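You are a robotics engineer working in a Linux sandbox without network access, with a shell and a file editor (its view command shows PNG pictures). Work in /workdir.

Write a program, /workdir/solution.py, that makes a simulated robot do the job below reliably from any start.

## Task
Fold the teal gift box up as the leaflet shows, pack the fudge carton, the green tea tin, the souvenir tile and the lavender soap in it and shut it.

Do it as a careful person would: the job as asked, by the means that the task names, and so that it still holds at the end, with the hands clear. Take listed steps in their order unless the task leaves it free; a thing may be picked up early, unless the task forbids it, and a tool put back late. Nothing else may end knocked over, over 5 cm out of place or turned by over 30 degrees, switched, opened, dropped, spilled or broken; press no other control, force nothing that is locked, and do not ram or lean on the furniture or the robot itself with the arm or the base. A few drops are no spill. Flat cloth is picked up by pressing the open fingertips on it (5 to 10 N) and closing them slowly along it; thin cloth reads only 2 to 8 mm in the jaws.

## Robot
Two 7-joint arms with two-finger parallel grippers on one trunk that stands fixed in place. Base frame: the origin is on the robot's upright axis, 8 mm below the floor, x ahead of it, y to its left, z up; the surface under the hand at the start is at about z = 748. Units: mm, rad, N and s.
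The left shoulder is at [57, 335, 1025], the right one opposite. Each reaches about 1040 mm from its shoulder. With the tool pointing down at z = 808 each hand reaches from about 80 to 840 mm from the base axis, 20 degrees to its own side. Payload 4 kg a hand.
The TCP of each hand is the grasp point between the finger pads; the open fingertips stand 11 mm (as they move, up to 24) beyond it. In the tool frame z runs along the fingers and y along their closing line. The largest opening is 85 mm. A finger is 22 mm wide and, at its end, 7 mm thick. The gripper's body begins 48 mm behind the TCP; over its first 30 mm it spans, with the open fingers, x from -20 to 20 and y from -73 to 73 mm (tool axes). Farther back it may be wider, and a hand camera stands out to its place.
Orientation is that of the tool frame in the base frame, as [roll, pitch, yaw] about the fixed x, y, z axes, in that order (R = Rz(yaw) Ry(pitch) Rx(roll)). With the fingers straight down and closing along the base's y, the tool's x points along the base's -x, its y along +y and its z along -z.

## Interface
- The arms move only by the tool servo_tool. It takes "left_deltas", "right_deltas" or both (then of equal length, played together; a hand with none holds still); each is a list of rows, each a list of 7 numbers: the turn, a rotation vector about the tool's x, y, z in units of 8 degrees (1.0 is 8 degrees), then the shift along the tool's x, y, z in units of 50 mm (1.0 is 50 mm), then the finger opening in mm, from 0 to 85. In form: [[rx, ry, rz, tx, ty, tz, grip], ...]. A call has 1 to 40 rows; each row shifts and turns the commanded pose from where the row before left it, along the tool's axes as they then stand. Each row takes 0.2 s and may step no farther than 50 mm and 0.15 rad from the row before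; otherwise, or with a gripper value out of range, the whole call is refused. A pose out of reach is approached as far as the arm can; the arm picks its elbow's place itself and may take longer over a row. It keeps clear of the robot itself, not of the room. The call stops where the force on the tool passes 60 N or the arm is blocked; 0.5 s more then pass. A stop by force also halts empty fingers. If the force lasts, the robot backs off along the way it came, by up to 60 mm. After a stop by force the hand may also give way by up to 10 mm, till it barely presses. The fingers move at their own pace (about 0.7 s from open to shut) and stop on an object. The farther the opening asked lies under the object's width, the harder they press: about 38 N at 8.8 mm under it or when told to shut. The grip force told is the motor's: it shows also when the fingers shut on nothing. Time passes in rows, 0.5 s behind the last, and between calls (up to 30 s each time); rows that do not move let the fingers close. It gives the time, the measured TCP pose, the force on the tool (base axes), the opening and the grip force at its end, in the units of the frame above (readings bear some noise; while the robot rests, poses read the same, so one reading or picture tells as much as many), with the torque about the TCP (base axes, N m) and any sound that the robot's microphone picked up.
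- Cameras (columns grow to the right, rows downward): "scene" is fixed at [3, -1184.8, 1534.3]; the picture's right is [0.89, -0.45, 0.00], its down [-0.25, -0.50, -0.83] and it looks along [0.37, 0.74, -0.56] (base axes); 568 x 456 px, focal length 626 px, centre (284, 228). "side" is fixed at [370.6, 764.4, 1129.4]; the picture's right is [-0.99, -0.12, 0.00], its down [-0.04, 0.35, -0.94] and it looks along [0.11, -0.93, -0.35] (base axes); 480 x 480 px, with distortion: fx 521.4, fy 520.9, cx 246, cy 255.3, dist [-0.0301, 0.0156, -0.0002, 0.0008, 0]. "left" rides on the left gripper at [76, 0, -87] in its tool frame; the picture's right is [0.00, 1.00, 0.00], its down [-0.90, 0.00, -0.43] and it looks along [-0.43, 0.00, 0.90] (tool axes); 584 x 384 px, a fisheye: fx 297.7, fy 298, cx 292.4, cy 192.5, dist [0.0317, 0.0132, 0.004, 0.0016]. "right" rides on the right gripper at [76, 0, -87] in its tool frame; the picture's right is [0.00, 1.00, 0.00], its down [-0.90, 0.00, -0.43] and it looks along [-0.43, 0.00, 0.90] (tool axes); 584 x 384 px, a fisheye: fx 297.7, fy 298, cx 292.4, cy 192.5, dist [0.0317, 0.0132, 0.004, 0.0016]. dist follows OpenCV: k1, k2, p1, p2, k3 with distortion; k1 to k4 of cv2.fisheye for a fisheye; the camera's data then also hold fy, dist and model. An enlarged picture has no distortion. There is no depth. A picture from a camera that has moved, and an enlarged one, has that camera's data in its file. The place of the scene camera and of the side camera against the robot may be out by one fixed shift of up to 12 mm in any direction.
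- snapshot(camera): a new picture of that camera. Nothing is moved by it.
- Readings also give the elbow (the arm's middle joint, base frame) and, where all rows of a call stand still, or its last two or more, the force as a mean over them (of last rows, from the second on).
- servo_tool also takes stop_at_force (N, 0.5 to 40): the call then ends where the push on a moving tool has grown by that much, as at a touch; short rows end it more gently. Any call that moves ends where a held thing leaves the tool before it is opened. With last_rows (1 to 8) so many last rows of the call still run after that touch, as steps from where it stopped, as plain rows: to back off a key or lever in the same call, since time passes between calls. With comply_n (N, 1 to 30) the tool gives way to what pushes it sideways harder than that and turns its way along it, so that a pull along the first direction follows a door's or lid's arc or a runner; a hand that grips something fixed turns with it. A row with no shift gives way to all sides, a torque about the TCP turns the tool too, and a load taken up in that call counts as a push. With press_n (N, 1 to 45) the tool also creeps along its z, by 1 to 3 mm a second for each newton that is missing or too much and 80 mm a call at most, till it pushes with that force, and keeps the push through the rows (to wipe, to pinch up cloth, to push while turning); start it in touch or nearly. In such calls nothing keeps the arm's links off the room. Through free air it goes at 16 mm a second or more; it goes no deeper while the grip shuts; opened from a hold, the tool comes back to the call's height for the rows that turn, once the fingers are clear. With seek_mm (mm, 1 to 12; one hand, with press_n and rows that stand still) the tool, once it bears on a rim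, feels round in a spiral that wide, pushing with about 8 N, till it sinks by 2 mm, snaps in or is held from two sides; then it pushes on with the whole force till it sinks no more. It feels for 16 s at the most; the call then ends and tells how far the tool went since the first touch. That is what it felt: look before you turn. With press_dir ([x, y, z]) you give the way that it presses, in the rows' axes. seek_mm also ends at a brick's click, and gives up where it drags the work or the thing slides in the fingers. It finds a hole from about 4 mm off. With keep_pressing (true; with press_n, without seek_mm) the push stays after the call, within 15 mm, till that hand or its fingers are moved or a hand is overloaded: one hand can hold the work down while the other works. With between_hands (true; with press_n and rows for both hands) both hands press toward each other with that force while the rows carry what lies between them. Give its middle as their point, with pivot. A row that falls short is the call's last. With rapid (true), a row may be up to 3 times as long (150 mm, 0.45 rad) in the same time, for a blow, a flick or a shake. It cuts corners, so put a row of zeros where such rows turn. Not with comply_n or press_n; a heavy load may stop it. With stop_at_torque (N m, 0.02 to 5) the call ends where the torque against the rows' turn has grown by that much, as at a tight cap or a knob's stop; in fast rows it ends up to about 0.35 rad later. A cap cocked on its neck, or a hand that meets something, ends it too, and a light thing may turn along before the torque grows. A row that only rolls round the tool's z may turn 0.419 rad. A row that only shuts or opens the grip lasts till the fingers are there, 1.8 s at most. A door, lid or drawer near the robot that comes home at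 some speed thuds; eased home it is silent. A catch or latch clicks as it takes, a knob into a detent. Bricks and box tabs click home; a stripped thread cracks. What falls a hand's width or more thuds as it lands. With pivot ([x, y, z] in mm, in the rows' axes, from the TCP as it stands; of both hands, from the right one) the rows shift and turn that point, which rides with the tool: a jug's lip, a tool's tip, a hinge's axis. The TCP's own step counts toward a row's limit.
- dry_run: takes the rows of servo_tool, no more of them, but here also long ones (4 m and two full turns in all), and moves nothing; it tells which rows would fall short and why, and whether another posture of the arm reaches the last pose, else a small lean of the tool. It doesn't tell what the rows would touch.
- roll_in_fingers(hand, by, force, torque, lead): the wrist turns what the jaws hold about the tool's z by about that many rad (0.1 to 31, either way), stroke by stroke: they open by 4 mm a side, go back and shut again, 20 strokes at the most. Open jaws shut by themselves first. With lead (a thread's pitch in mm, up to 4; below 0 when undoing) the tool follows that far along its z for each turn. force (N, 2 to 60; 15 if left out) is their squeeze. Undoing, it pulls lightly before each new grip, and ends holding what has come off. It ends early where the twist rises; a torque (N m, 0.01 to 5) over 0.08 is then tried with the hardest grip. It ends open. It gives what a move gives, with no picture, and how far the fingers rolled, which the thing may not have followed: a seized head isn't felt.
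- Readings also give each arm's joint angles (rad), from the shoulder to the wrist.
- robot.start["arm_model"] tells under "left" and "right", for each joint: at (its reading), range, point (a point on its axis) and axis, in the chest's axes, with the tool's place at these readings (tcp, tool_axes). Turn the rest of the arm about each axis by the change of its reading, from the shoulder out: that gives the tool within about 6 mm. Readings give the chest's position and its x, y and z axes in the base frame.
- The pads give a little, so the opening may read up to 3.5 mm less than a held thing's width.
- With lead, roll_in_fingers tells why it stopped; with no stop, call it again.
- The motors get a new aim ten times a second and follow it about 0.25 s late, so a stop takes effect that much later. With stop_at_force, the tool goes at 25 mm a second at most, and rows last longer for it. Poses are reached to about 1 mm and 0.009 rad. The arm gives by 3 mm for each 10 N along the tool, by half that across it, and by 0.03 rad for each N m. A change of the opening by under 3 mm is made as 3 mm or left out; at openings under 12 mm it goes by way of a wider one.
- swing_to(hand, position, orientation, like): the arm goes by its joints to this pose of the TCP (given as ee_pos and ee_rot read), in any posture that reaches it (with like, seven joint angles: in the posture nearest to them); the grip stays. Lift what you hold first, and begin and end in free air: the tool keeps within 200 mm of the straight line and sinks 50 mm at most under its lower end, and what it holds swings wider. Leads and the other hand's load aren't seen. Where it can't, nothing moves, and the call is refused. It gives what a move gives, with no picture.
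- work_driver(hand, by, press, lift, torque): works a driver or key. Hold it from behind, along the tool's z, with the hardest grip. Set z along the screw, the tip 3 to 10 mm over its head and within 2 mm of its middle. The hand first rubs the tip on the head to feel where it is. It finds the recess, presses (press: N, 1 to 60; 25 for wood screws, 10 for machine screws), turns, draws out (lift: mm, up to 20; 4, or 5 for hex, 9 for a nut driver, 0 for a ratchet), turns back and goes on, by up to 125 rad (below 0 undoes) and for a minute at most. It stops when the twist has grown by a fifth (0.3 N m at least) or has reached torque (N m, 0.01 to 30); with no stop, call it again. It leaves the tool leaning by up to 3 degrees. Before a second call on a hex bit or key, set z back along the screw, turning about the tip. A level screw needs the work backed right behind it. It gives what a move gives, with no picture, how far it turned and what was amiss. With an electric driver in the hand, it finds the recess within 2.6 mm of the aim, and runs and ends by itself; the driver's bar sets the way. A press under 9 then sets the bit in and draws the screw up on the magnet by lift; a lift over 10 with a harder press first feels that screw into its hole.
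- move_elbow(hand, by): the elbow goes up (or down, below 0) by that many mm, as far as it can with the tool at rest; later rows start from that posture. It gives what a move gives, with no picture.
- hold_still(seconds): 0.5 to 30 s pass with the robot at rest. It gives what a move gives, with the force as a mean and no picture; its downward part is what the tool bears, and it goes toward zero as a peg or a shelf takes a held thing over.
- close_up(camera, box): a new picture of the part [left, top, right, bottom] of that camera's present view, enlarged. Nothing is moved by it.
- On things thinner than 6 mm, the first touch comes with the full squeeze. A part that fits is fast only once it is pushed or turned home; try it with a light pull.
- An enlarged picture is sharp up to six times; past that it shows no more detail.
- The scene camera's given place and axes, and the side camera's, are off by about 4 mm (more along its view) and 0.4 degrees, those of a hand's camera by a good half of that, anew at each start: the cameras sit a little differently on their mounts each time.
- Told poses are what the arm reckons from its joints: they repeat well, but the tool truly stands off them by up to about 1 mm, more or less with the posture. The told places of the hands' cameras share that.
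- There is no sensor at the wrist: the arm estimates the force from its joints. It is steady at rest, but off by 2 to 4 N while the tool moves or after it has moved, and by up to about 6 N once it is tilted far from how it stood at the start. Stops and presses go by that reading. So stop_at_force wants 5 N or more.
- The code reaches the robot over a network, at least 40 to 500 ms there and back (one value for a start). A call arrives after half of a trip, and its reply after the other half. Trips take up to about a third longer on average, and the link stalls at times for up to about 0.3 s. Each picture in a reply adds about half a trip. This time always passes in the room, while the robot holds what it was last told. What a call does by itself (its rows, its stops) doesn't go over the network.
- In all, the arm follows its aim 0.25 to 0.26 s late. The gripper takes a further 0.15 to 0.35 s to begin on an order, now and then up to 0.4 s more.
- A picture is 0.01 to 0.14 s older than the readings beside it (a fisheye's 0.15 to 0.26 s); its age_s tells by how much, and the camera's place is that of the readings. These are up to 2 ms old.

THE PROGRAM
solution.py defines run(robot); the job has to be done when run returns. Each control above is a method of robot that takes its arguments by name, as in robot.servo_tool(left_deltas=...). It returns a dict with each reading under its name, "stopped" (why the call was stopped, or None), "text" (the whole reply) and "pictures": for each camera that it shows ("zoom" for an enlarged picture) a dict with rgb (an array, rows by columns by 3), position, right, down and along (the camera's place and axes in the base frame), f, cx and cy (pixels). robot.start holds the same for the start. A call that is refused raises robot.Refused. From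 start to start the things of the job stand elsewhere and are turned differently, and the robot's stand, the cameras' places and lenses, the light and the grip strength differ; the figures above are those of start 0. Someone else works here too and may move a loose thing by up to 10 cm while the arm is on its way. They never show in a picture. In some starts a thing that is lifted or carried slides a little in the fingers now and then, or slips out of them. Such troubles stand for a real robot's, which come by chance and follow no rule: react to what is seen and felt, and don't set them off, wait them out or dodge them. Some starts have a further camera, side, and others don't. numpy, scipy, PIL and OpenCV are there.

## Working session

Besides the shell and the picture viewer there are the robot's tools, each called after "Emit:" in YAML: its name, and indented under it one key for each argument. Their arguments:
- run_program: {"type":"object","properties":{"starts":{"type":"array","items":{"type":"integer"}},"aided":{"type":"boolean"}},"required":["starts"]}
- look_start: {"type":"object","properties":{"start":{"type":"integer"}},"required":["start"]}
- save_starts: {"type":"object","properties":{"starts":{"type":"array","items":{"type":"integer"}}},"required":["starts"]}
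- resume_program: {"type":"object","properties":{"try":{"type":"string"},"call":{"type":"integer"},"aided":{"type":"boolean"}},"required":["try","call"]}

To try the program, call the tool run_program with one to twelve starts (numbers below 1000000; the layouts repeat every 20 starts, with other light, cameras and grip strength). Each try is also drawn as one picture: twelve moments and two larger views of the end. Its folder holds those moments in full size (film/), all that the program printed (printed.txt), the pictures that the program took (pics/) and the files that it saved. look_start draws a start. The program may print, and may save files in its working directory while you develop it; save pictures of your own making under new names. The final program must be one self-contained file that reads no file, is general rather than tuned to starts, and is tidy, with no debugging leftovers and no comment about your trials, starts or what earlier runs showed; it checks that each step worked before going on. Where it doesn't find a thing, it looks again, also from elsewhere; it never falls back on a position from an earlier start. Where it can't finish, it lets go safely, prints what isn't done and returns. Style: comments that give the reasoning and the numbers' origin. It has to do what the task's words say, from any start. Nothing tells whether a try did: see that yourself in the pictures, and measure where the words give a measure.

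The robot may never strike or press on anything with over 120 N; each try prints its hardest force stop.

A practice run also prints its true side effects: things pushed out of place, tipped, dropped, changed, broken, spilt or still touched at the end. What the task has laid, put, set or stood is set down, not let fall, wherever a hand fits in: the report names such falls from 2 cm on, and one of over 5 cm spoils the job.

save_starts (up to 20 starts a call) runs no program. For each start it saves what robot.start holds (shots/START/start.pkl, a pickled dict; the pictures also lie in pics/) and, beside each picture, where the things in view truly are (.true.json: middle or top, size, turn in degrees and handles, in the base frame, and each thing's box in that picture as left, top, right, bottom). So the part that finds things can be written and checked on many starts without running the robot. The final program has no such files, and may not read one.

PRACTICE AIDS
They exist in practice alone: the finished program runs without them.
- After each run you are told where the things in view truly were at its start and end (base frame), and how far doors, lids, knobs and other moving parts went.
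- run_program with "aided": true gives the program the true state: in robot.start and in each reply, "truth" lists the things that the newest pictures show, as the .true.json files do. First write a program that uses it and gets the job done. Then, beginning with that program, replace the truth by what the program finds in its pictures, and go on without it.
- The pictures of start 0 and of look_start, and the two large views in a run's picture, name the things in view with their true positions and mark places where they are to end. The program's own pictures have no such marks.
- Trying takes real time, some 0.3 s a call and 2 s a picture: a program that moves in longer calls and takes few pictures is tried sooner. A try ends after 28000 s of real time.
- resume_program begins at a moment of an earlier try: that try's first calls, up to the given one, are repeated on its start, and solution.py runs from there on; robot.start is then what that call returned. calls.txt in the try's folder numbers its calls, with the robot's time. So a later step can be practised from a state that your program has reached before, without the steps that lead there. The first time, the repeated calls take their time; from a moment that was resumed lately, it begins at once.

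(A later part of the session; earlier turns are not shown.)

View /workdir/tmp/scenes0.png

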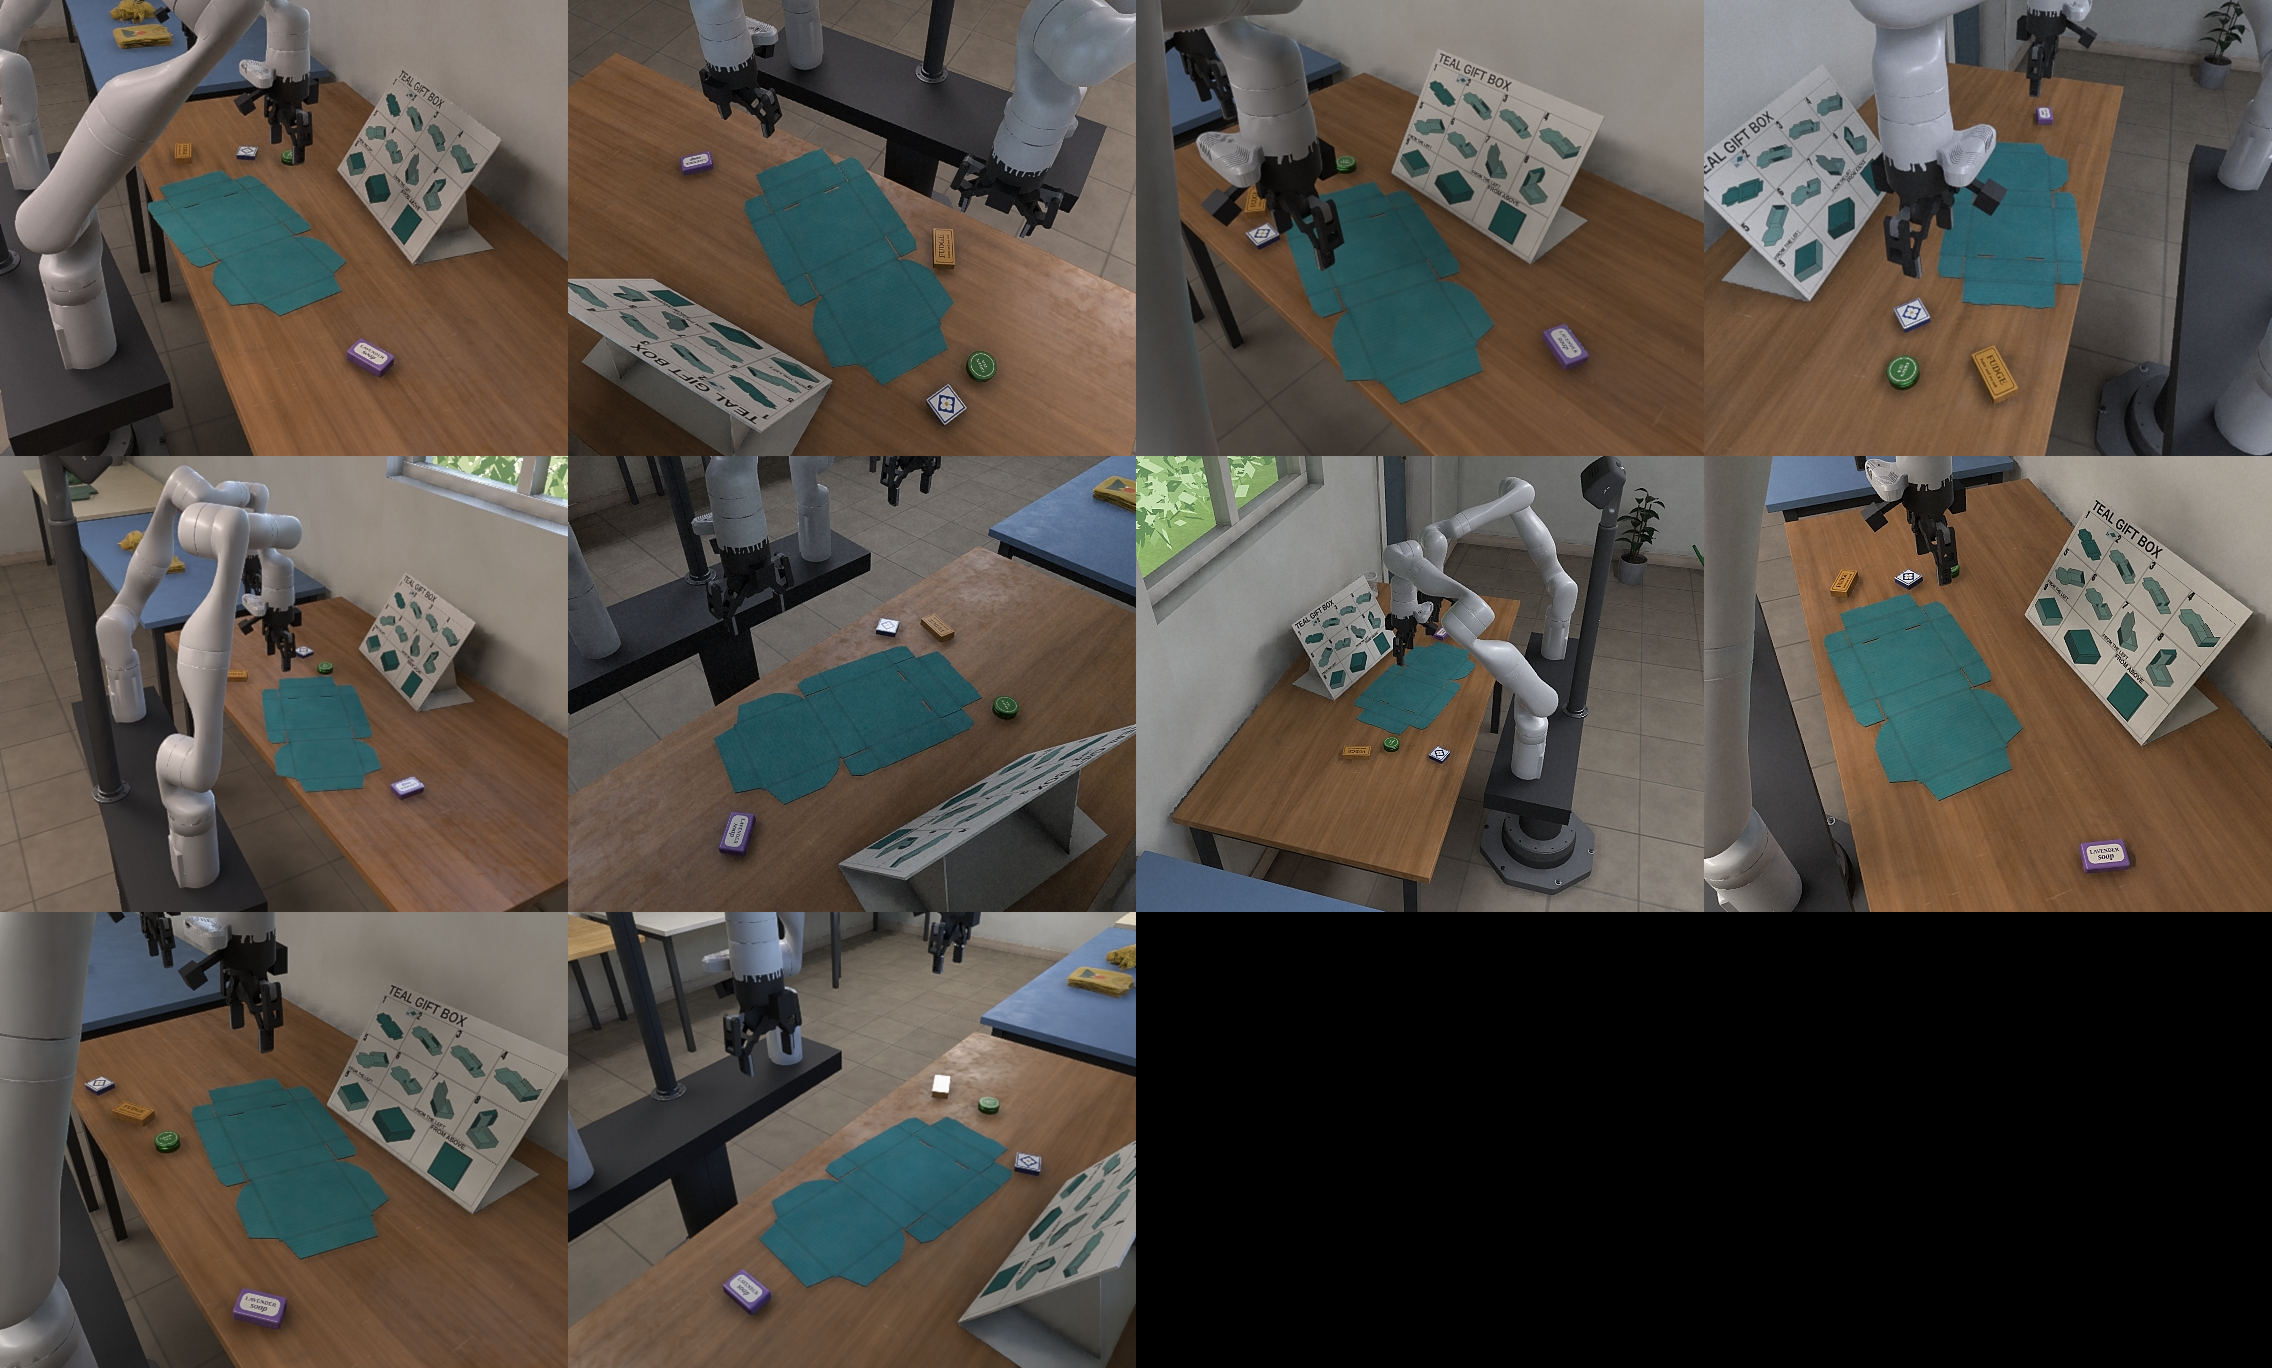

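View /workdir/tmp/scenes1.png

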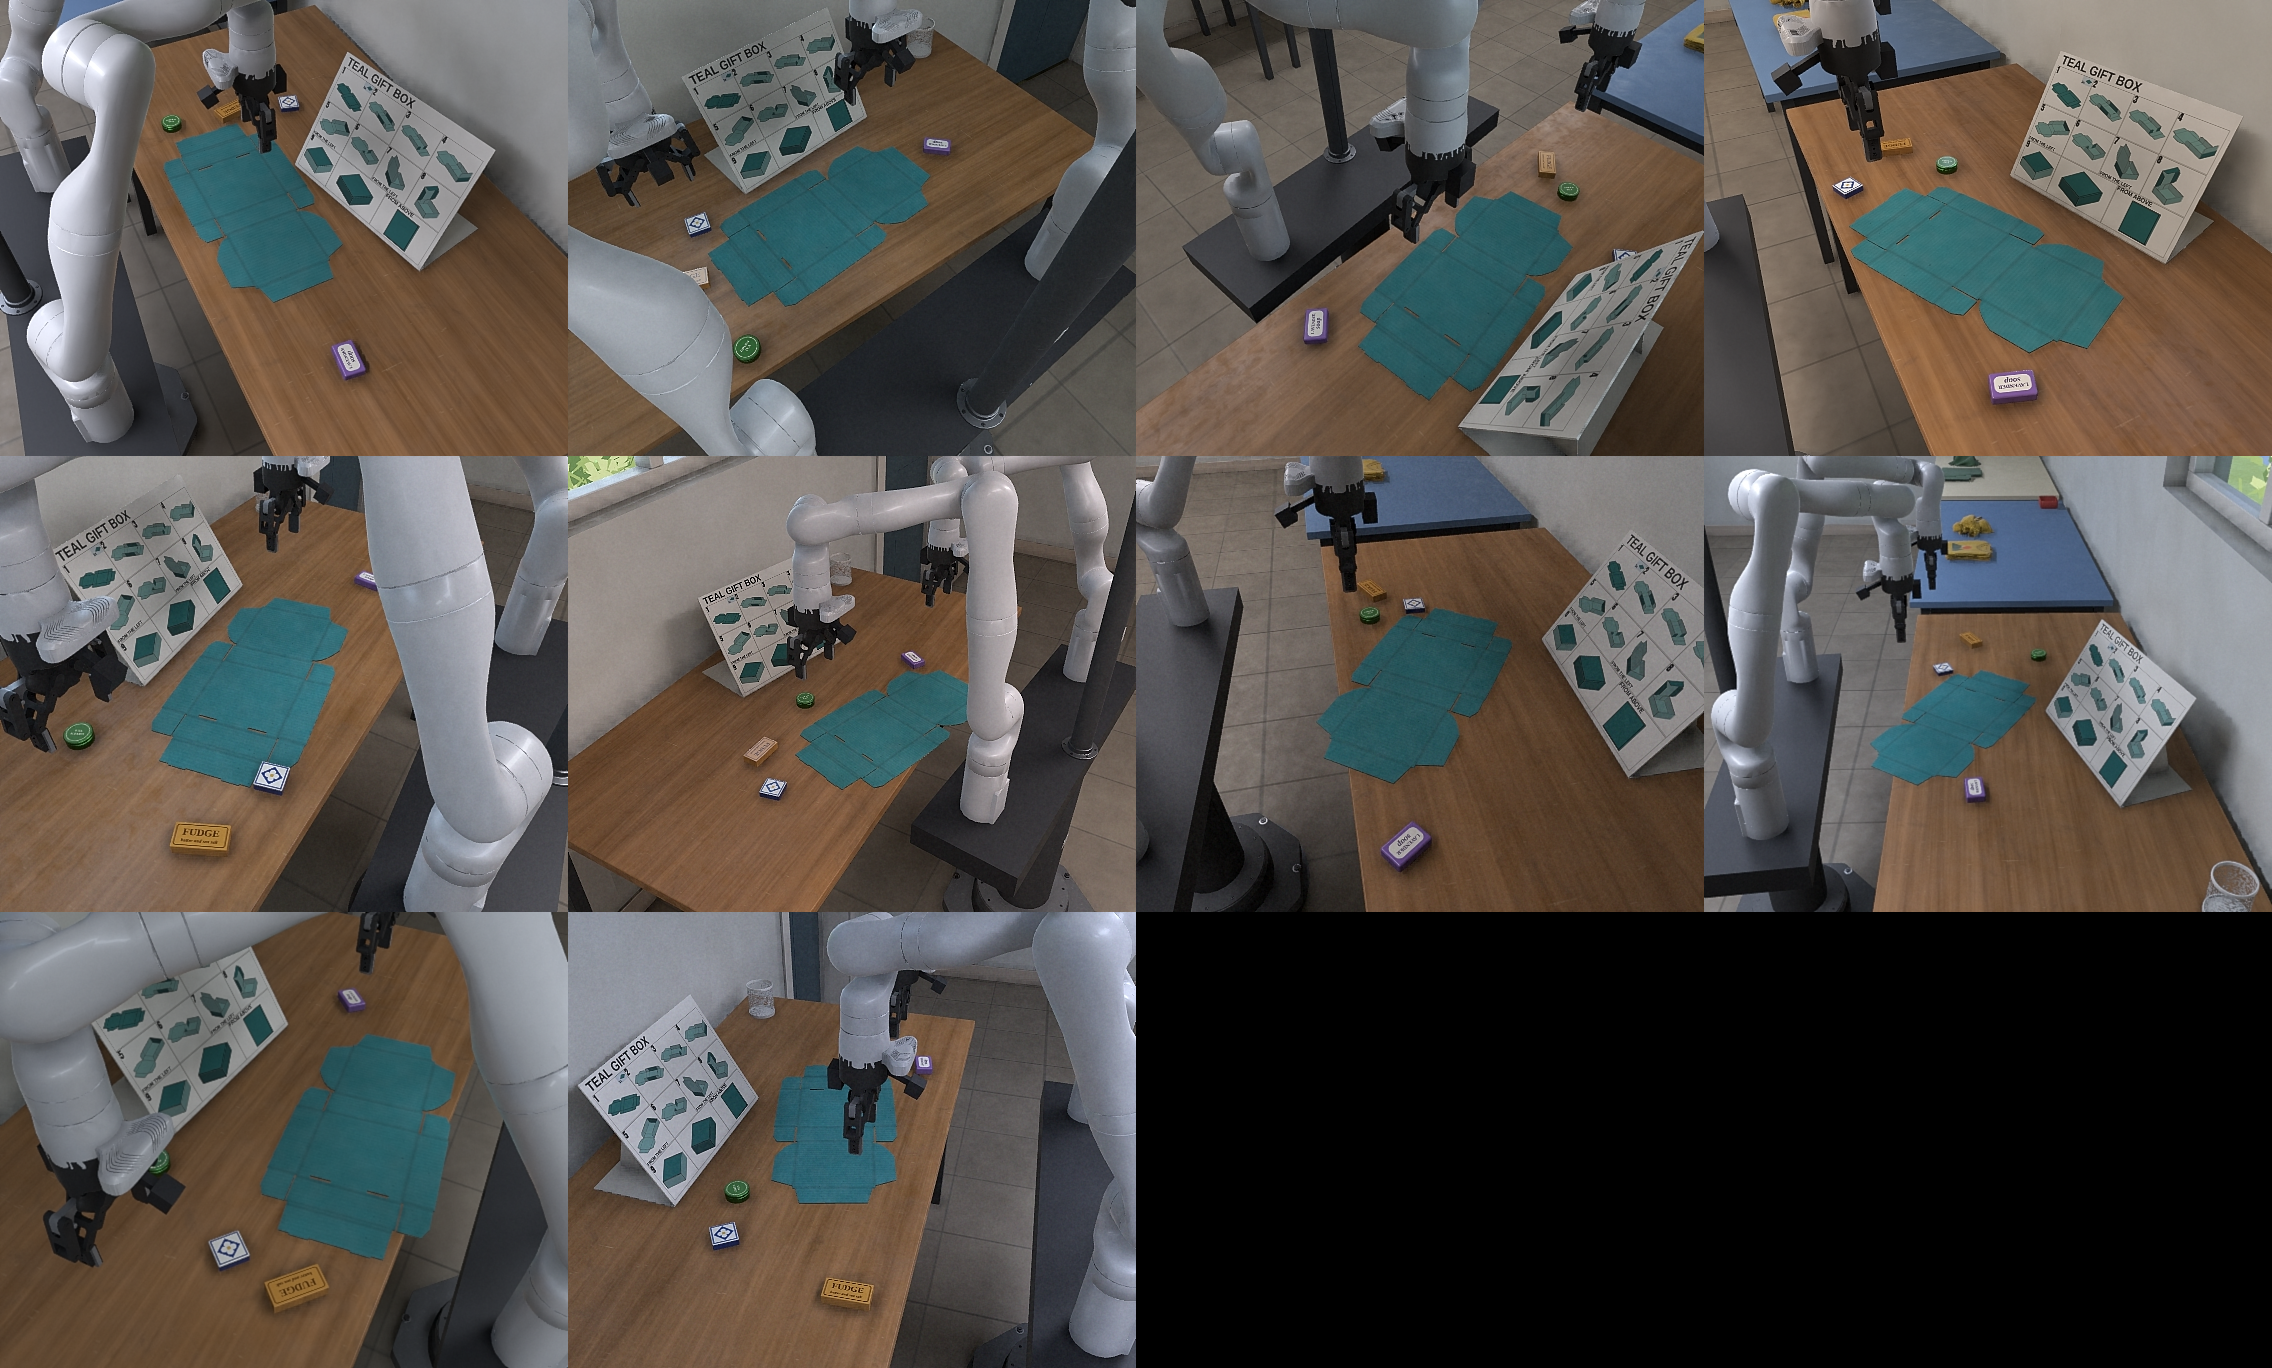

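```bash
cd /workdir; cat > tmp/truth.py <<'E'
import json,glob
def truth(s):
    T={}
    for f in sorted(glob.glob(f'/workdir/shots/{s}/pics/*.true.json')):
        for t in json.load(open(f))['things']:
            t=dict(t); t.pop('box',None); T[t['name']]=t
    return T
if __name__=='__main__':
    for k,v in truth(0).items(): print(v)
    for s in range(20):
        T=truth(s)
        print('---',s)
        for k,v in T.items():
            if 'moves' not in v: print('  ',k, v.get('centre',v.get('top')), v.get('size'), v.get('yaw'), v.get('foot_top_z'))
E
python3 tmp/truth.py
```

```text
{'name': 'teal gift box', 'centre': [434.0, -49.0, 750.0], 'size': [183.0, 173.0, 3.0], 'yaw': -175.0, 'tilt': 0, 'foot_top_z': [748.0, 751.0]}
{'name': 'fudge carton', 'centre': [442.0, 276.0, 758.0], 'size': [85.0, 42.0, 20.0], 'yaw': -109.0, 'tilt': 0, 'foot_top_z': [748.0, 768.0]}
{'name': 'teal gift box inside', 'top': [434.0, -51.0, 751.0], 'size': [156.0, 136.0], 'yaw': -175.0}
{'name': 'green tea tin', 'centre': [688.0, 128.0, 759.0], 'size': [52.0, 52.0, 21.0], 'yaw': 38.0, 'tilt': 0, 'foot_top_z': [748.0, 769.0]}
{'name': 'souvenir tile', 'centre': [597.0, 207.0, 756.0], 'size': [50.0, 50.0, 16.0], 'yaw': 145.0, 'tilt': 0, 'foot_top_z': [748.0, 764.0]}
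{'name': 'lavender soap', 'centre': [480.0, -574.0, 758.0], 'size': [70.0, 44.0, 20.0], 'yaw': -66.0, 'tilt': 0, 'foot_top_z': [748.0, 768.0]}
{'name': 'teal gift box lid', 'centre': [452.0, -272.0, 750.0], 'moves': 'turns', 'axis': [-1.0, -0.08, 0.0], 'pivot': [445.0, -191.0, 750.0], 'now': 0.0, 'shut_open': [90.0, 0.0]}
{'name': 'teal gift box left lid wing', 'centre': [560.0, -267.0, 750.0], 'handles': [[579.0, -278.0, 750.0]], 'moves': 'turns', 'axis': [0.08, -1.0, 0.0], 'pivot': [539.0, -265.0, 750.0], 'now': 0.0, 'shut_open': [90.0, 0.0]}
{'name': 'teal gift box back wall', 'centre': [443.0, -163.0, 750.0], 'moves': 'turns', 'axis': [-1.0, -0.08, 0.0], 'pivot': [441.0, -136.0, 750.0], 'now': -0.0, 'shut_open': [90.0, 0.0]}
{'name': 'teal gift box lid flap', 'centre': [460.0, -376.0, 750.0], 'handles': [[462.0, -392.0, 750.0]], 'moves': 'turns', 'axis': [-1.0, -0.08, 0.0], 'pivot': [458.0, -353.0, 750.0], 'now': 0.0, 'shut_open': [90.0, 0.0]}
{'name': 'teal gift box right lid wing', 'centre': [344.0, -284.0, 750.0], 'handles': [[328.0, -299.0, 750.0]], 'moves': 'turns', 'axis': [-0.08, 1.0, 0.0], 'pivot': [365.0, -279.0, 750.0], 'now': 0.0, 'shut_open': [90.0, 0.0]}
{'name': 'teal gift box left back ear', 'centre': [561.0, -152.0, 750.0], 'handles': [[552.0, -175.0, 750.0]], 'moves': 'turns', 'axis': [-1.0, -0.08, 0.0], 'pivot': [560.0, -123.0, 750.0], 'now': 0.0, 'shut_open': [90.0, 0.0]}
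{'name': 'teal gift box inner wall', 'centre': [419.0, 126.0, 750.0], 'handles': [[418.0, 145.0, 750.0]], 'moves': 'turns', 'axis': [1.0, 0.08, 0.0], 'pivot': [421.0, 98.0, 750.0], 'now': -0.0, 'shut_open': [90.0, 0.0]}
{'name': 'teal gift box right back ear', 'centre': [324.0, -171.0, 750.0], 'handles': [[330.0, -194.0, 750.0]], 'moves': 'turns', 'axis': [-1.0, -0.08, 0.0], 'pivot': [321.0, -142.0, 750.0], 'now': 0.0, 'shut_open': [90.0, 0.0]}
{'name': 'teal gift box wall top', 'centre': [422.0, 95.0, 750.0], 'moves': 'turns', 'axis': [1.0, 0.08, 0.0], 'pivot': [422.0, 92.0, 750.0], 'now': -0.0, 'shut_open': [90.0, 0.0]}
{'name': 'teal gift box left front ear', 'centre': [543.0, 73.0, 750.0], 'handles': [[530.0, 94.0, 750.0]], 'moves': 'turns', 'axis': [1.0, 0.08, 0.0], 'pivot': [546.0, 43.0, 750.0], 'now': -0.0, 'shut_open': [90.0, 0.0]}
--- 0
   teal gift box [434.0, -49.0, 750.0] [183.0, 173.0, 3.0] -175.0 [748.0, 751.0]
   fudge carton [442.0, 276.0, 758.0] [85.0, 42.0, 20.0] -109.0 [748.0, 768.0]
   teal gift box inside [434.0, -51.0, 751.0] [156.0, 136.0] -175.0 None
   green tea tin [688.0, 128.0, 759.0] [52.0, 52.0, 21.0] 38.0 [748.0, 769.0]
   souvenir tile [597.0, 207.0, 756.0] [50.0, 50.0, 16.0] 145.0 [748.0, 764.0]
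   lavender soap [480.0, -574.0, 758.0] [70.0, 44.0, 20.0] -66.0 [748.0, 768.0]
--- 1
   teal gift box [506.0, 10.0, 749.0] [183.0, 173.0, 3.0] -32.0 [747.0, 750.0]
   fudge carton [444.0, 251.0, 757.0] [85.0, 42.0, 20.0] -154.0 [747.0, 767.0]
   teal gift box inside [506.0, 12.0, 750.0] [156.0, 136.0] -32.0 None
   green tea tin [638.0, 411.0, 758.0] [52.0, 52.0, 21.0] -131.0 [747.0, 768.0]
   souvenir tile [729.0, 382.0, 755.0] [50.0, 50.0, 16.0] -27.0 [747.0, 763.0]
   lavender soap [514.0, -341.0, 757.0] [70.0, 44.0, 20.0] -43.0 [747.0, 767.0]
--- 2
   teal gift box [601.0, 192.0, 750.0] [183.0, 173.0, 3.0] 160.0 [749.0, 752.0]
   fudge carton [510.0, 465.0, 759.0] [85.0, 42.0, 20.0] 54.0 [749.0, 769.0]
   teal gift box inside [601.0, 190.0, 752.0] [156.0, 136.0] 160.0 None
   green tea tin [740.0, 444.0, 759.0] [52.0, 52.0, 21.0] 133.0 [749.0, 770.0]
   souvenir tile [461.0, 359.0, 757.0] [50.0, 50.0, 16.0] 177.0 [749.0, 765.0]
   lavender soap [674.0, -229.0, 759.0] [70.0, 44.0, 20.0] -112.0 [749.0, 769.0]
--- 3
   teal gift box [525.0, 57.0, 748.0] [183.0, 173.0, 3.0] -164.0 [747.0, 750.0]
   fudge carton [444.0, 395.0, 757.0] [85.0, 42.0, 20.0] 136.0 [747.0, 767.0]
   teal gift box inside [526.0, 55.0, 750.0] [156.0, 136.0] -164.0 None
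   green tea tin [581.0, 445.0, 757.0] [52.0, 52.0, 21.0] 94.0 [747.0, 768.0]
   souvenir tile [621.0, 338.0, 755.0] [50.0, 50.0, 16.0] -40.0 [747.0, 763.0]
   lavender soap [590.0, -438.0, 757.0] [70.0, 44.0, 20.0] 111.0 [747.0, 767.0]
--- 4
   teal gift box [549.0, 108.0, 749.0] [183.0, 173.0, 3.0] 162.0 [748.0, 751.0]
   fudge carton [406.0, 390.0, 758.0] [85.0, 42.0, 20.0] 155.0 [748.0, 768.0]
   teal gift box inside [548.0, 107.0, 751.0] [156.0, 136.0] 162.0 None
   green tea tin [692.0, 314.0, 758.0] [52.0, 52.0, 21.0] 50.0 [748.0, 769.0]
   souvenir tile [679.0, 450.0, 756.0] [50.0, 50.0, 16.0] 108.0 [748.0, 764.0]
   lavender soap [597.0, -300.0, 758.0] [70.0, 44.0, 20.0] -178.0 [748.0, 768.0]
--- 5
   teal gift box [638.0, 63.0, 737.0] [183.0, 173.0, 3.0] 166.0 [735.0, 738.0]
   fudge carton [548.0, 337.0, 745.0] [85.0, 42.0, 20.0] 169.0 [735.0, 755.0]
   teal gift box inside [638.0, 61.0, 738.0] [156.0, 136.0] 166.0 None
   green tea tin [824.0, 244.0, 746.0] [52.0, 52.0, 21.0] 151.0 [735.0, 756.0]
   souvenir tile [464.0, 245.0, 743.0] [50.0, 50.0, 16.0] 33.0 [735.0, 751.0]
   lavender soap [701.0, -334.0, 745.0] [70.0, 44.0, 20.0] -48.0 [735.0, 755.0]
--- 6
   teal gift box [518.0, 81.0, 749.0] [183.0, 173.0, 3.0] 167.0 [747.0, 750.0]
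   fudge carton [579.0, 422.0, 757.0] [85.0, 42.0, 20.0] 13.0 [747.0, 767.0]
   teal gift box inside [517.0, 80.0, 750.0] [156.0, 136.0] 167.0 None
   green tea tin [487.0, 356.0, 758.0] [52.0, 52.0, 21.0] 79.0 [747.0, 768.0]
   souvenir tile [329.0, 357.0, 755.0] [50.0, 50.0, 16.0] -107.0 [747.0, 763.0]
   lavender soap [502.0, -327.0, 757.0] [70.0, 44.0, 20.0] -103.0 [747.0, 767.0]
--- 7
   teal gift box [415.0, 56.0, 747.0] [183.0, 173.0, 3.0] -179.0 [745.0, 748.0]
   fudge carton [367.0, 354.0, 755.0] [85.0, 42.0, 20.0] 56.0 [745.0, 765.0]
   teal gift box inside [415.0, 54.0, 748.0] [156.0, 136.0] -179.0 None
   green tea tin [621.0, 294.0, 756.0] [52.0, 52.0, 21.0] 114.0 [745.0, 766.0]
   souvenir tile [516.0, 304.0, 753.0] [50.0, 50.0, 16.0] 115.0 [745.0, 761.0]
   lavender soap [543.0, -505.0, 755.0] [70.0, 44.0, 20.0] -20.0 [745.0, 765.0]
--- 8
   teal gift box [562.0, 52.0, 743.0] [183.0, 173.0, 3.0] 170.0 [742.0, 745.0]
   fudge carton [326.0, 248.0, 752.0] [85.0, 42.0, 20.0] -56.0 [742.0, 762.0]
   teal gift box inside [562.0, 50.0, 745.0] [156.0, 136.0] 170.0 None
   green tea tin [354.0, 110.0, 752.0] [52.0, 52.0, 21.0] 2.0 [742.0, 763.0]
   souvenir tile [294.0, 410.0, 750.0] [50.0, 50.0, 16.0] 109.0 [742.0, 758.0]
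   lavender soap [329.0, -335.0, 752.0] [70.0, 44.0, 20.0] -46.0 [742.0, 762.0]
--- 9
   teal gift box [638.0, 119.0, 746.0] [183.0, 173.0, 3.0] 170.0 [745.0, 748.0]
   fudge carton [517.0, 436.0, 755.0] [85.0, 42.0, 20.0] -65.0 [745.0, 765.0]
   teal gift box inside [638.0, 118.0, 748.0] [156.0, 136.0] 170.0 None
   green tea tin [655.0, 425.0, 755.0] [52.0, 52.0, 21.0] 34.0 [745.0, 766.0]
   souvenir tile [815.0, 270.0, 753.0] [50.0, 50.0, 16.0] 108.0 [745.0, 761.0]
   lavender soap [576.0, -307.0, 755.0] [70.0, 44.0, 20.0] -3.0 [745.0, 765.0]
--- 10
   teal gift box [472.0, 142.0, 749.0] [183.0, 173.0, 3.0] -176.0 [747.0, 750.0]
   fudge carton [545.0, 396.0, 757.0] [85.0, 42.0, 20.0] -164.0 [747.0, 767.0]
   teal gift box inside [472.0, 141.0, 750.0] [156.0, 136.0] -176.0 None
   green tea tin [381.0, 403.0, 758.0] [52.0, 52.0, 21.0] -12.0 [747.0, 768.0]
   souvenir tile [698.0, 368.0, 755.0] [50.0, 50.0, 16.0] -12.0 [747.0, 763.0]
   lavender soap [510.0, -394.0, 757.0] [70.0, 44.0, 20.0] 87.0 [747.0, 767.0]
--- 11
   teal gift box [467.0, 40.0, 740.0] [183.0, 173.0, 3.0] -178.0 [739.0, 742.0]
   fudge carton [498.0, 310.0, 749.0] [85.0, 42.0, 20.0] -111.0 [739.0, 759.0]
   teal gift box inside [467.0, 38.0, 742.0] [156.0, 136.0] -178.0 None
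   green tea tin [289.0, 285.0, 749.0] [52.0, 52.0, 21.0] -66.0 [739.0, 760.0]
   souvenir tile [628.0, 226.0, 747.0] [50.0, 50.0, 16.0] 78.0 [739.0, 755.0]
   lavender soap [474.0, -396.0, 749.0] [70.0, 44.0, 20.0] 43.0 [739.0, 759.0]
--- 12
   teal gift box [474.0, -175.0, 749.0] [183.0, 173.0, 3.0] 2.0 [747.0, 750.0]
   fudge carton [409.0, 312.0, 757.0] [85.0, 42.0, 20.0] -58.0 [747.0, 767.0]
   teal gift box inside [474.0, -173.0, 750.0] [156.0, 136.0] 2.0 None
   green tea tin [503.0, 257.0, 758.0] [52.0, 52.0, 21.0] 42.0 [747.0, 768.0]
   souvenir tile [705.0, 146.0, 755.0] [50.0, 50.0, 16.0] -58.0 [747.0, 763.0]
   lavender soap [308.0, -404.0, 757.0] [70.0, 44.0, 20.0] 135.0 [747.0, 767.0]
--- 13
   teal gift box [528.0, 107.0, 745.0] [183.0, 173.0, 3.0] -151.0 [743.0, 746.0]
   fudge carton [534.0, 494.0, 753.0] [85.0, 42.0, 20.0] 170.0 [743.0, 763.0]
   teal gift box inside [529.0, 105.0, 746.0] [156.0, 136.0] -151.0 None
   green tea tin [624.0, 361.0, 754.0] [52.0, 52.0, 21.0] -37.0 [743.0, 764.0]
   souvenir tile [386.0, 372.0, 751.0] [50.0, 50.0, 16.0] 112.0 [743.0, 759.0]
   lavender soap [490.0, -253.0, 753.0] [70.0, 44.0, 20.0] 162.0 [743.0, 763.0]
--- 14
   teal gift box [502.0, 91.0, 738.0] [183.0, 173.0, 3.0] -172.0 [737.0, 740.0]
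   fudge carton [403.0, 400.0, 747.0] [85.0, 42.0, 20.0] -157.0 [737.0, 757.0]
   teal gift box inside [502.0, 89.0, 740.0] [156.0, 136.0] -172.0 None
   green tea tin [716.0, 328.0, 747.0] [52.0, 52.0, 21.0] 24.0 [737.0, 758.0]
   souvenir tile [363.0, 250.0, 745.0] [50.0, 50.0, 16.0] 101.0 [737.0, 753.0]
   lavender soap [436.0, -417.0, 747.0] [70.0, 44.0, 20.0] 169.0 [737.0, 757.0]
   gift box leaflet [808.0, -43.0, 870.0] [420.0, 193.0, 265.0] -87.0 [737.0, 1002.0]
--- 15
   teal gift box [399.0, 256.0, 744.0] [183.0, 173.0, 3.0] 170.0 [743.0, 746.0]
   fudge carton [590.0, 486.0, 753.0] [85.0, 42.0, 20.0] 94.0 [743.0, 763.0]
   teal gift box inside [398.0, 254.0, 746.0] [156.0, 136.0] 170.0 None
   green tea tin [632.0, 257.0, 753.0] [52.0, 52.0, 21.0] -122.0 [743.0, 764.0]
   souvenir tile [479.0, 566.0, 751.0] [50.0, 50.0, 16.0] -71.0 [743.0, 759.0]
   lavender soap [495.0, -94.0, 753.0] [70.0, 44.0, 20.0] -24.0 [743.0, 763.0]
--- 16
   teal gift box [632.0, 53.0, 737.0] [183.0, 173.0, 3.0] 145.0 [735.0, 738.0]
   fudge carton [523.0, 370.0, 745.0] [85.0, 42.0, 20.0] 115.0 [735.0, 755.0]
   teal gift box inside [631.0, 51.0, 738.0] [156.0, 136.0] 145.0 None
   green tea tin [504.0, 247.0, 746.0] [52.0, 52.0, 21.0] 10.0 [735.0, 756.0]
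   souvenir tile [622.0, 278.0, 743.0] [50.0, 50.0, 16.0] -1.0 [735.0, 751.0]
   lavender soap [493.0, -404.0, 745.0] [70.0, 44.0, 20.0] -145.0 [735.0, 755.0]
--- 17
   teal gift box [551.0, 85.0, 741.0] [183.0, 173.0, 3.0] 142.0 [739.0, 742.0]
   fudge carton [595.0, 492.0, 749.0] [85.0, 42.0, 20.0] 114.0 [739.0, 759.0]
   teal gift box inside [550.0, 83.0, 742.0] [156.0, 136.0] 142.0 None
   green tea tin [802.0, 356.0, 750.0] [52.0, 52.0, 21.0] 13.0 [739.0, 760.0]
   souvenir tile [489.0, 305.0, 747.0] [50.0, 50.0, 16.0] 106.0 [739.0, 755.0]
   lavender soap [523.0, -279.0, 749.0] [70.0, 44.0, 20.0] -90.0 [739.0, 759.0]
--- 18
   teal gift box [386.0, 95.0, 742.0] [183.0, 173.0, 3.0] -174.0 [741.0, 744.0]
   fudge carton [379.0, 390.0, 751.0] [85.0, 42.0, 20.0] 46.0 [741.0, 761.0]
   teal gift box inside [386.0, 94.0, 744.0] [156.0, 136.0] -174.0 None
   green tea tin [701.0, 274.0, 751.0] [52.0, 52.0, 21.0] 19.0 [741.0, 762.0]
   souvenir tile [500.0, 375.0, 749.0] [50.0, 50.0, 16.0] -131.0 [741.0, 757.0]
   lavender soap [566.0, -346.0, 751.0] [70.0, 44.0, 20.0] 133.0 [741.0, 761.0]
--- 19
   teal gift box [664.0, -197.0, 740.0] [183.0, 173.0, 3.0] 15.0 [738.0, 741.0]
   fudge carton [478.0, 366.0, 748.0] [85.0, 42.0, 20.0] -177.0 [738.0, 758.0]
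   teal gift box inside [663.0, -196.0, 741.0] [156.0, 136.0] 15.0 None
   green tea tin [769.0, 171.0, 749.0] [52.0, 52.0, 21.0] -55.0 [738.0, 759.0]
   souvenir tile [743.0, 292.0, 746.0] [50.0, 50.0, 16.0] -56.0 [738.0, 754.0]
   lavender soap [486.0, -446.0, 748.0] [70.0, 44.0, 20.0] -77.0 [738.0, 758.0]
```

```bash
cd /workdir; cat > solution.py <<'E'
import numpy as np, pickle
def run(robot):
    print(robot.start.get('truth'))
    for b in ([270,60,370,150],[350,80,450,170],[300,140,400,220],[380,110,500,200],[320,100,400,170],[300,60,560,280],[400,160,500,260],[420,100,540,200]):
        r=robot.close_up(camera='scene',box=b)
    print(r['text'])
    print(dir(robot))
E
```

```text
(no output)
```

Emit:
run_program:
  starts: [13]
  aided: true

```text
start 13: the program ran to its end; ended at 2 s after 8 calls; force stops 0; side effects: none; picture: runs/002_start13/film.png
truly, at the start (base frame, mm): teal gift box middle [528.0, 107.0, 745.0], turned -151.0 degrees; fudge carton middle [534.0, 494.0, 753.0], turned 170.0 degrees; teal gift box inside top [529.0, 105.0, 746.0], turned -151.0 degrees; green tea tin middle [624.0, 361.0, 754.0], turned -37.0 degrees; souvenir tile middle [386.0, 372.0, 751.0], turned 112.0 degrees; lavender soap middle [490.0, -253.0, 753.0], turned 162.0 degrees; teal gift box inner wall middle [443.0, 260.0, 745.0], turned to -0.0 degrees (shut 90.0, open 0.0); teal gift box wall top middle [458.0, 234.0, 745.0], turned to -0.0 degrees (shut 90.0, open 0.0); teal gift box left front ear middle [578.0, 263.0, 745.0], turned to -0.0 degrees (shut 90.0, open 0.0); teal gift box front wall middle [473.0, 207.0, 745.0], turned to -0.0 degrees (shut 90.0, open 0.0); teal gift box right side middle [424.0, 49.0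, 745.0], turned to 0.0 degrees (shut 90.0, open 0.0); teal gift box right back ear middle [479.0, -49.0, 745.0], turned to 0.0 degrees (shut 90.0, open 0.0); teal gift box right front ear middle [370.0, 148.0, 745.0], turned to -0.0 degrees (shut 90.0, open 0.0); teal gift box back wall middle [584.0, 7.0, 745.0], turned to -0.0 degrees (shut 90.0, open 0.0); teal gift box left side middle [633.0, 164.0, 745.0], turned to 0.0 degrees (shut 90.0, open 0.0); teal gift box right lid wing middle [543.0, -144.0, 745.0], turned to 0.0 degrees (shut 90.0, open 0.0)
truly, at the end (base frame, mm): teal gift box middle [528.0, 107.0, 745.0], turned -151.0 degrees; fudge carton middle [534.0, 494.0, 753.0], turned 170.0 degrees; teal gift box inside top [529.0, 105.0, 746.0], turned -151.0 degrees; green tea tin middle [624.0, 361.0, 754.0], turned -37.0 degrees; souvenir tile middle [386.0, 372.0, 751.0], turned 112.0 degrees; lavender soap middle [490.0, -253.0, 753.0], turned 162.0 degrees; teal gift box inner wall middle [443.0, 260.0, 745.0], turned to -0.0 degrees (shut 90.0, open 0.0); teal gift box wall top middle [458.0, 234.0, 745.0], turned to -0.0 degrees (shut 90.0, open 0.0); teal gift box left front ear middle [578.0, 263.0, 745.0], turned to -0.0 degrees (shut 90.0, open 0.0); teal gift box front wall middle [473.0, 207.0, 745.0], turned to -0.0 degrees (shut 90.0, open 0.0); teal gift box right side middle [424.0, 49.0, 745.0], turned to 0.0 degrees (shut 90.0, open 0.0); teal gift box right back ear middle [479.0, -49.0, 745.0], turned to 0.0 degrees (shut 90.0, open 0.0); teal gift box right front ear middle [370.0, 148.0, 745.0], turned to -0.0 degrees (shut 90.0, open 0.0); teal gift box back wall middle [584.0, 7.0, 745.0], turned to -0.0 degrees (shut 90.0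, open 0.0); teal gift box left side middle [633.0, 164.0, 745.0], turned to 0.0 degrees (shut 90.0, open 0.0); teal gift box right lid wing middle [543.0, -144.0, 745.0], turned to 0.0 degrees (shut 90.0, open 0.0)
truly, parts that move: teal gift box inner wall turns from 90 (shut) to 0 (open) degrees: -0 at the start, -0 to -0 on the way, -0 at the end; teal gift box wall top turns from 90 (shut) to 0 (open) degrees: -0 at the start, -0 to -0 on the way, -0 at the end; teal gift box left front ear turns from 90 (shut) to 0 (open) degrees: -0 at the start, -0 to -0 on the way, -0 at the end; teal gift box front wall turns from 90 (shut) to 0 (open) degrees: -0 at the start, -0 to -0 on the way, -0 at the end; teal gift box right side turns from 90 (shut) to 0 (open) degrees: 0 at the start, 0 to 0 on the way, 0 at the end; teal gift box right back ear turns from 90 (shut) to 0 (open) degrees: 0 at the start, 0 to 0 on the way, 0 at the end; teal gift box right front ear turns from 90 (shut) to 0 (open) degrees: -0 at the start, -0 to -0 on the way, -0 at the end; teal gift box back wall turns from 90 (shut) to 0 (open) degrees: -0 at the start, -0 to -0 on the way, -0 at the end
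, 745.0]], 'moves': 'turns', 'axis': [0.87, 0.48, 0.0], 'pivot': [456.0, 237.0, 745.0], 'now': -0.0, 'shut_open': [90.0, 0.0]}, {'name': 'teal gift box wall top', 'centre': [458.0, 234.0, 745.0], 'moves': 'turns', 'axis': [0.87, 0.48, 0.0], 'pivot': [460.0, 231.0, 745.0], 'now': -0.0, 'shut_open': [90.0, 0.0]}, {'name': 'teal gift box left front ear', 'centre': [578.0, 263.0, 745.0], 'handles': [[557.0, 277.0, 745.0]], 'moves': 'turns', 'axis': [0.87, 0.48, 0.0], 'pivot': [593.0, 238.0, 745.0], 'now': -0.0, 'shut_open': [90.0, 0.0]}, {'name': 'teal gift box front wall', 'centre': [473.0, 207.0, 745.0], 'moves': 'turns', 'axis': [0.87, 0.48, 0.0], 'pivot': [486.0, 182.0, 745.0], 'now': -0.0, 'shut_open': [90.0, 0.0]}, {'name': 'teal gift box right side', 'centre': [424.0, 49.0, 745.0], 'moves': 'turns', 'axis': [-0.48, 0.87, 0.0], 'pivot': [448.0, 62.0, 745.0], 'now': 0.0, 'shut_open': [90.0, 0.0]}, {'name': 'teal gift box right back ear', 'centre': [479.0, -49.0, 745.0], 'handles': [[493.0, -67.0, 745.0]], 'moves': 'turns', 'axis': [-0.87, -0.48, 0.0], 'pivot': [464.0, -24.0, 745.0], 'now': 0.0, 'shut_open': [90.0, 0.0]}, {'name': 'teal gift box right front ear', 'centre': [370.0, 148.0, 745.0], 'handles': [[362.0, 169.0, 745.0]], 'moves': 'turns', 'axis': [0.87, 0.48, 0.0], 'pivot': [383.0, 122.0, 745.0], 'now': -0.0, 'shut_open': [90.0, 0.0]}, {'name': 'teal gift box back wall', 'centre': [584.0, 7.0, 745.0], 'moves': 'turns', 'axis': [-0.87, -0.48, 0.0], 'pivot': [570.0, 31.0, 745.0], 'now': -0.0, 'shut_open': [90.0, 0.0]}, {'name': 'teal gift box left side', 'centre': [633.0, 164.0, 745.0], 'moves': 'turns', 'axis': [0.48, -0.87, 0.0], 'pivot': [608.0, 151.0, 745.0], 'now': 0.0, 'shut_open': [90.0, 0.0]}, {'name': 'teal gift box right lid wing', 'centre': [543.0, -144.0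, 745.0], 'handles': [[534.0, -164.0, 745.0]], 'moves': 'turns', 'axis': [-0.48, 0.87, 0.0], 'pivot': [560.0, -131.0, 745.0], 'now': 0.0, 'shut_open': [90.0, 0.0]}]
4.56 times; it has an f, cx and cy of its own
['Refused', '__class__', '__copy__', '__deepcopy__', '__delattr__', '__dict__', '__dir__', '__doc__', '__eq__', '__firstlineno__', '__format__', '__ge__', '__getattr__', '__getattribute__', '__getstate__', '__gt__', '__hash__', '__init__', '__init_subclass__', '__le__', '__lt__', '__module__', '__ne__', '__new__', '__reduce__', '__reduce_ex__', '__repr__', '__setattr__', '__sizeof__', '__static_attributes__', '__str__', '__subclasshook__', '__weakref__', '_answer', '_n', 'start']
```

```bash
cd /workdir; ls -R runs/002_start13; cat runs/002_start13/calls.txt; python3 -c "
from PIL import Image
import glob
fs=sorted(glob.glob('runs/002_start13/pics/*zoom*.png'))
for f in fs: print(f, Image.open(f).size)
"
```

```text
runs/002_start13:
calls.txt
film
film.png
pics
printed.txt
solution.py

runs/002_start13/film:
00_0s.png
01_0s.png
02_0s.png
03_0s.png
04_0s.png
05_0s.png
06_2s.png
07_2s.png
08_2s.png
09_2s.png
10_2s.png
11_2s.png

runs/002_start13/pics:
000_left.json
000_left.png
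000_right.json
000_right.png
000_scene.json
000_scene.png
000_side.json
000_side.png
001_zoom.json
001_zoom.png
002_zoom.json
002_zoom.png
003_zoom.json
003_zoom.png
004_zoom.json
004_zoom.png
005_zoom.json
005_zoom.png
006_zoom.json
006_zoom.png
007_zoom.json
007_zoom.png
008_zoom.json
008_zoom.png
1 0.1 s close_up
2 0.3 s close_up
3 0.5 s close_up
4 0.7 s close_up
5 0.9 s close_up
6 1.1 s close_up
7 1.3 s close_up
8 1.5 s close_up
runs/002_start13/pics/001_zoom.png (568, 456)
runs/002_start13/pics/002_zoom.png (568, 456)
runs/002_start13/pics/003_zoom.png (568, 456)
runs/002_start13/pics/004_zoom.png (568, 456)
runs/002_start13/pics/005_zoom.png (568, 456)
runs/002_start13/pics/006_zoom.png (568, 456)
runs/002_start13/pics/007_zoom.png (568, 456)
runs/002_start13/pics/008_zoom.png (568, 456)
```

```bash
cd /workdir; cat > tmp/mont.py <<'E'
import sys
from PIL import Image, ImageDraw
import os
def mont(fs,out,cols=3,scale=1.0):
    ims=[Image.open(f).convert('RGB') for f in fs]
    ims=[i.resize((int(i.width*scale),int(i.height*scale)),Image.LANCZOS) for i in ims]
    w=max(i.width for i in ims);h=max(i.height for i in ims)
    rows=(len(ims)+cols-1)//cols
    W=Image.new('RGB',(w*cols,h*rows))
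    for k,i in enumerate(ims):
        ImageDraw.Draw(i).text((3,3),os.path.basename(fs[k])[:-4],fill=(255,255,0))
        W.paste(i,((k%cols)*w,(k//cols)*h))
    W.save(out)
if __name__=='__main__':
    mont(sys.argv[4:],sys.argv[1],int(sys.argv[2]),float(sys.argv[3]))
E
python3 tmp/mont.py tmp/m.png 3 1 runs/002_start13/pics/*zoom.png
```

```text
(no output)
```

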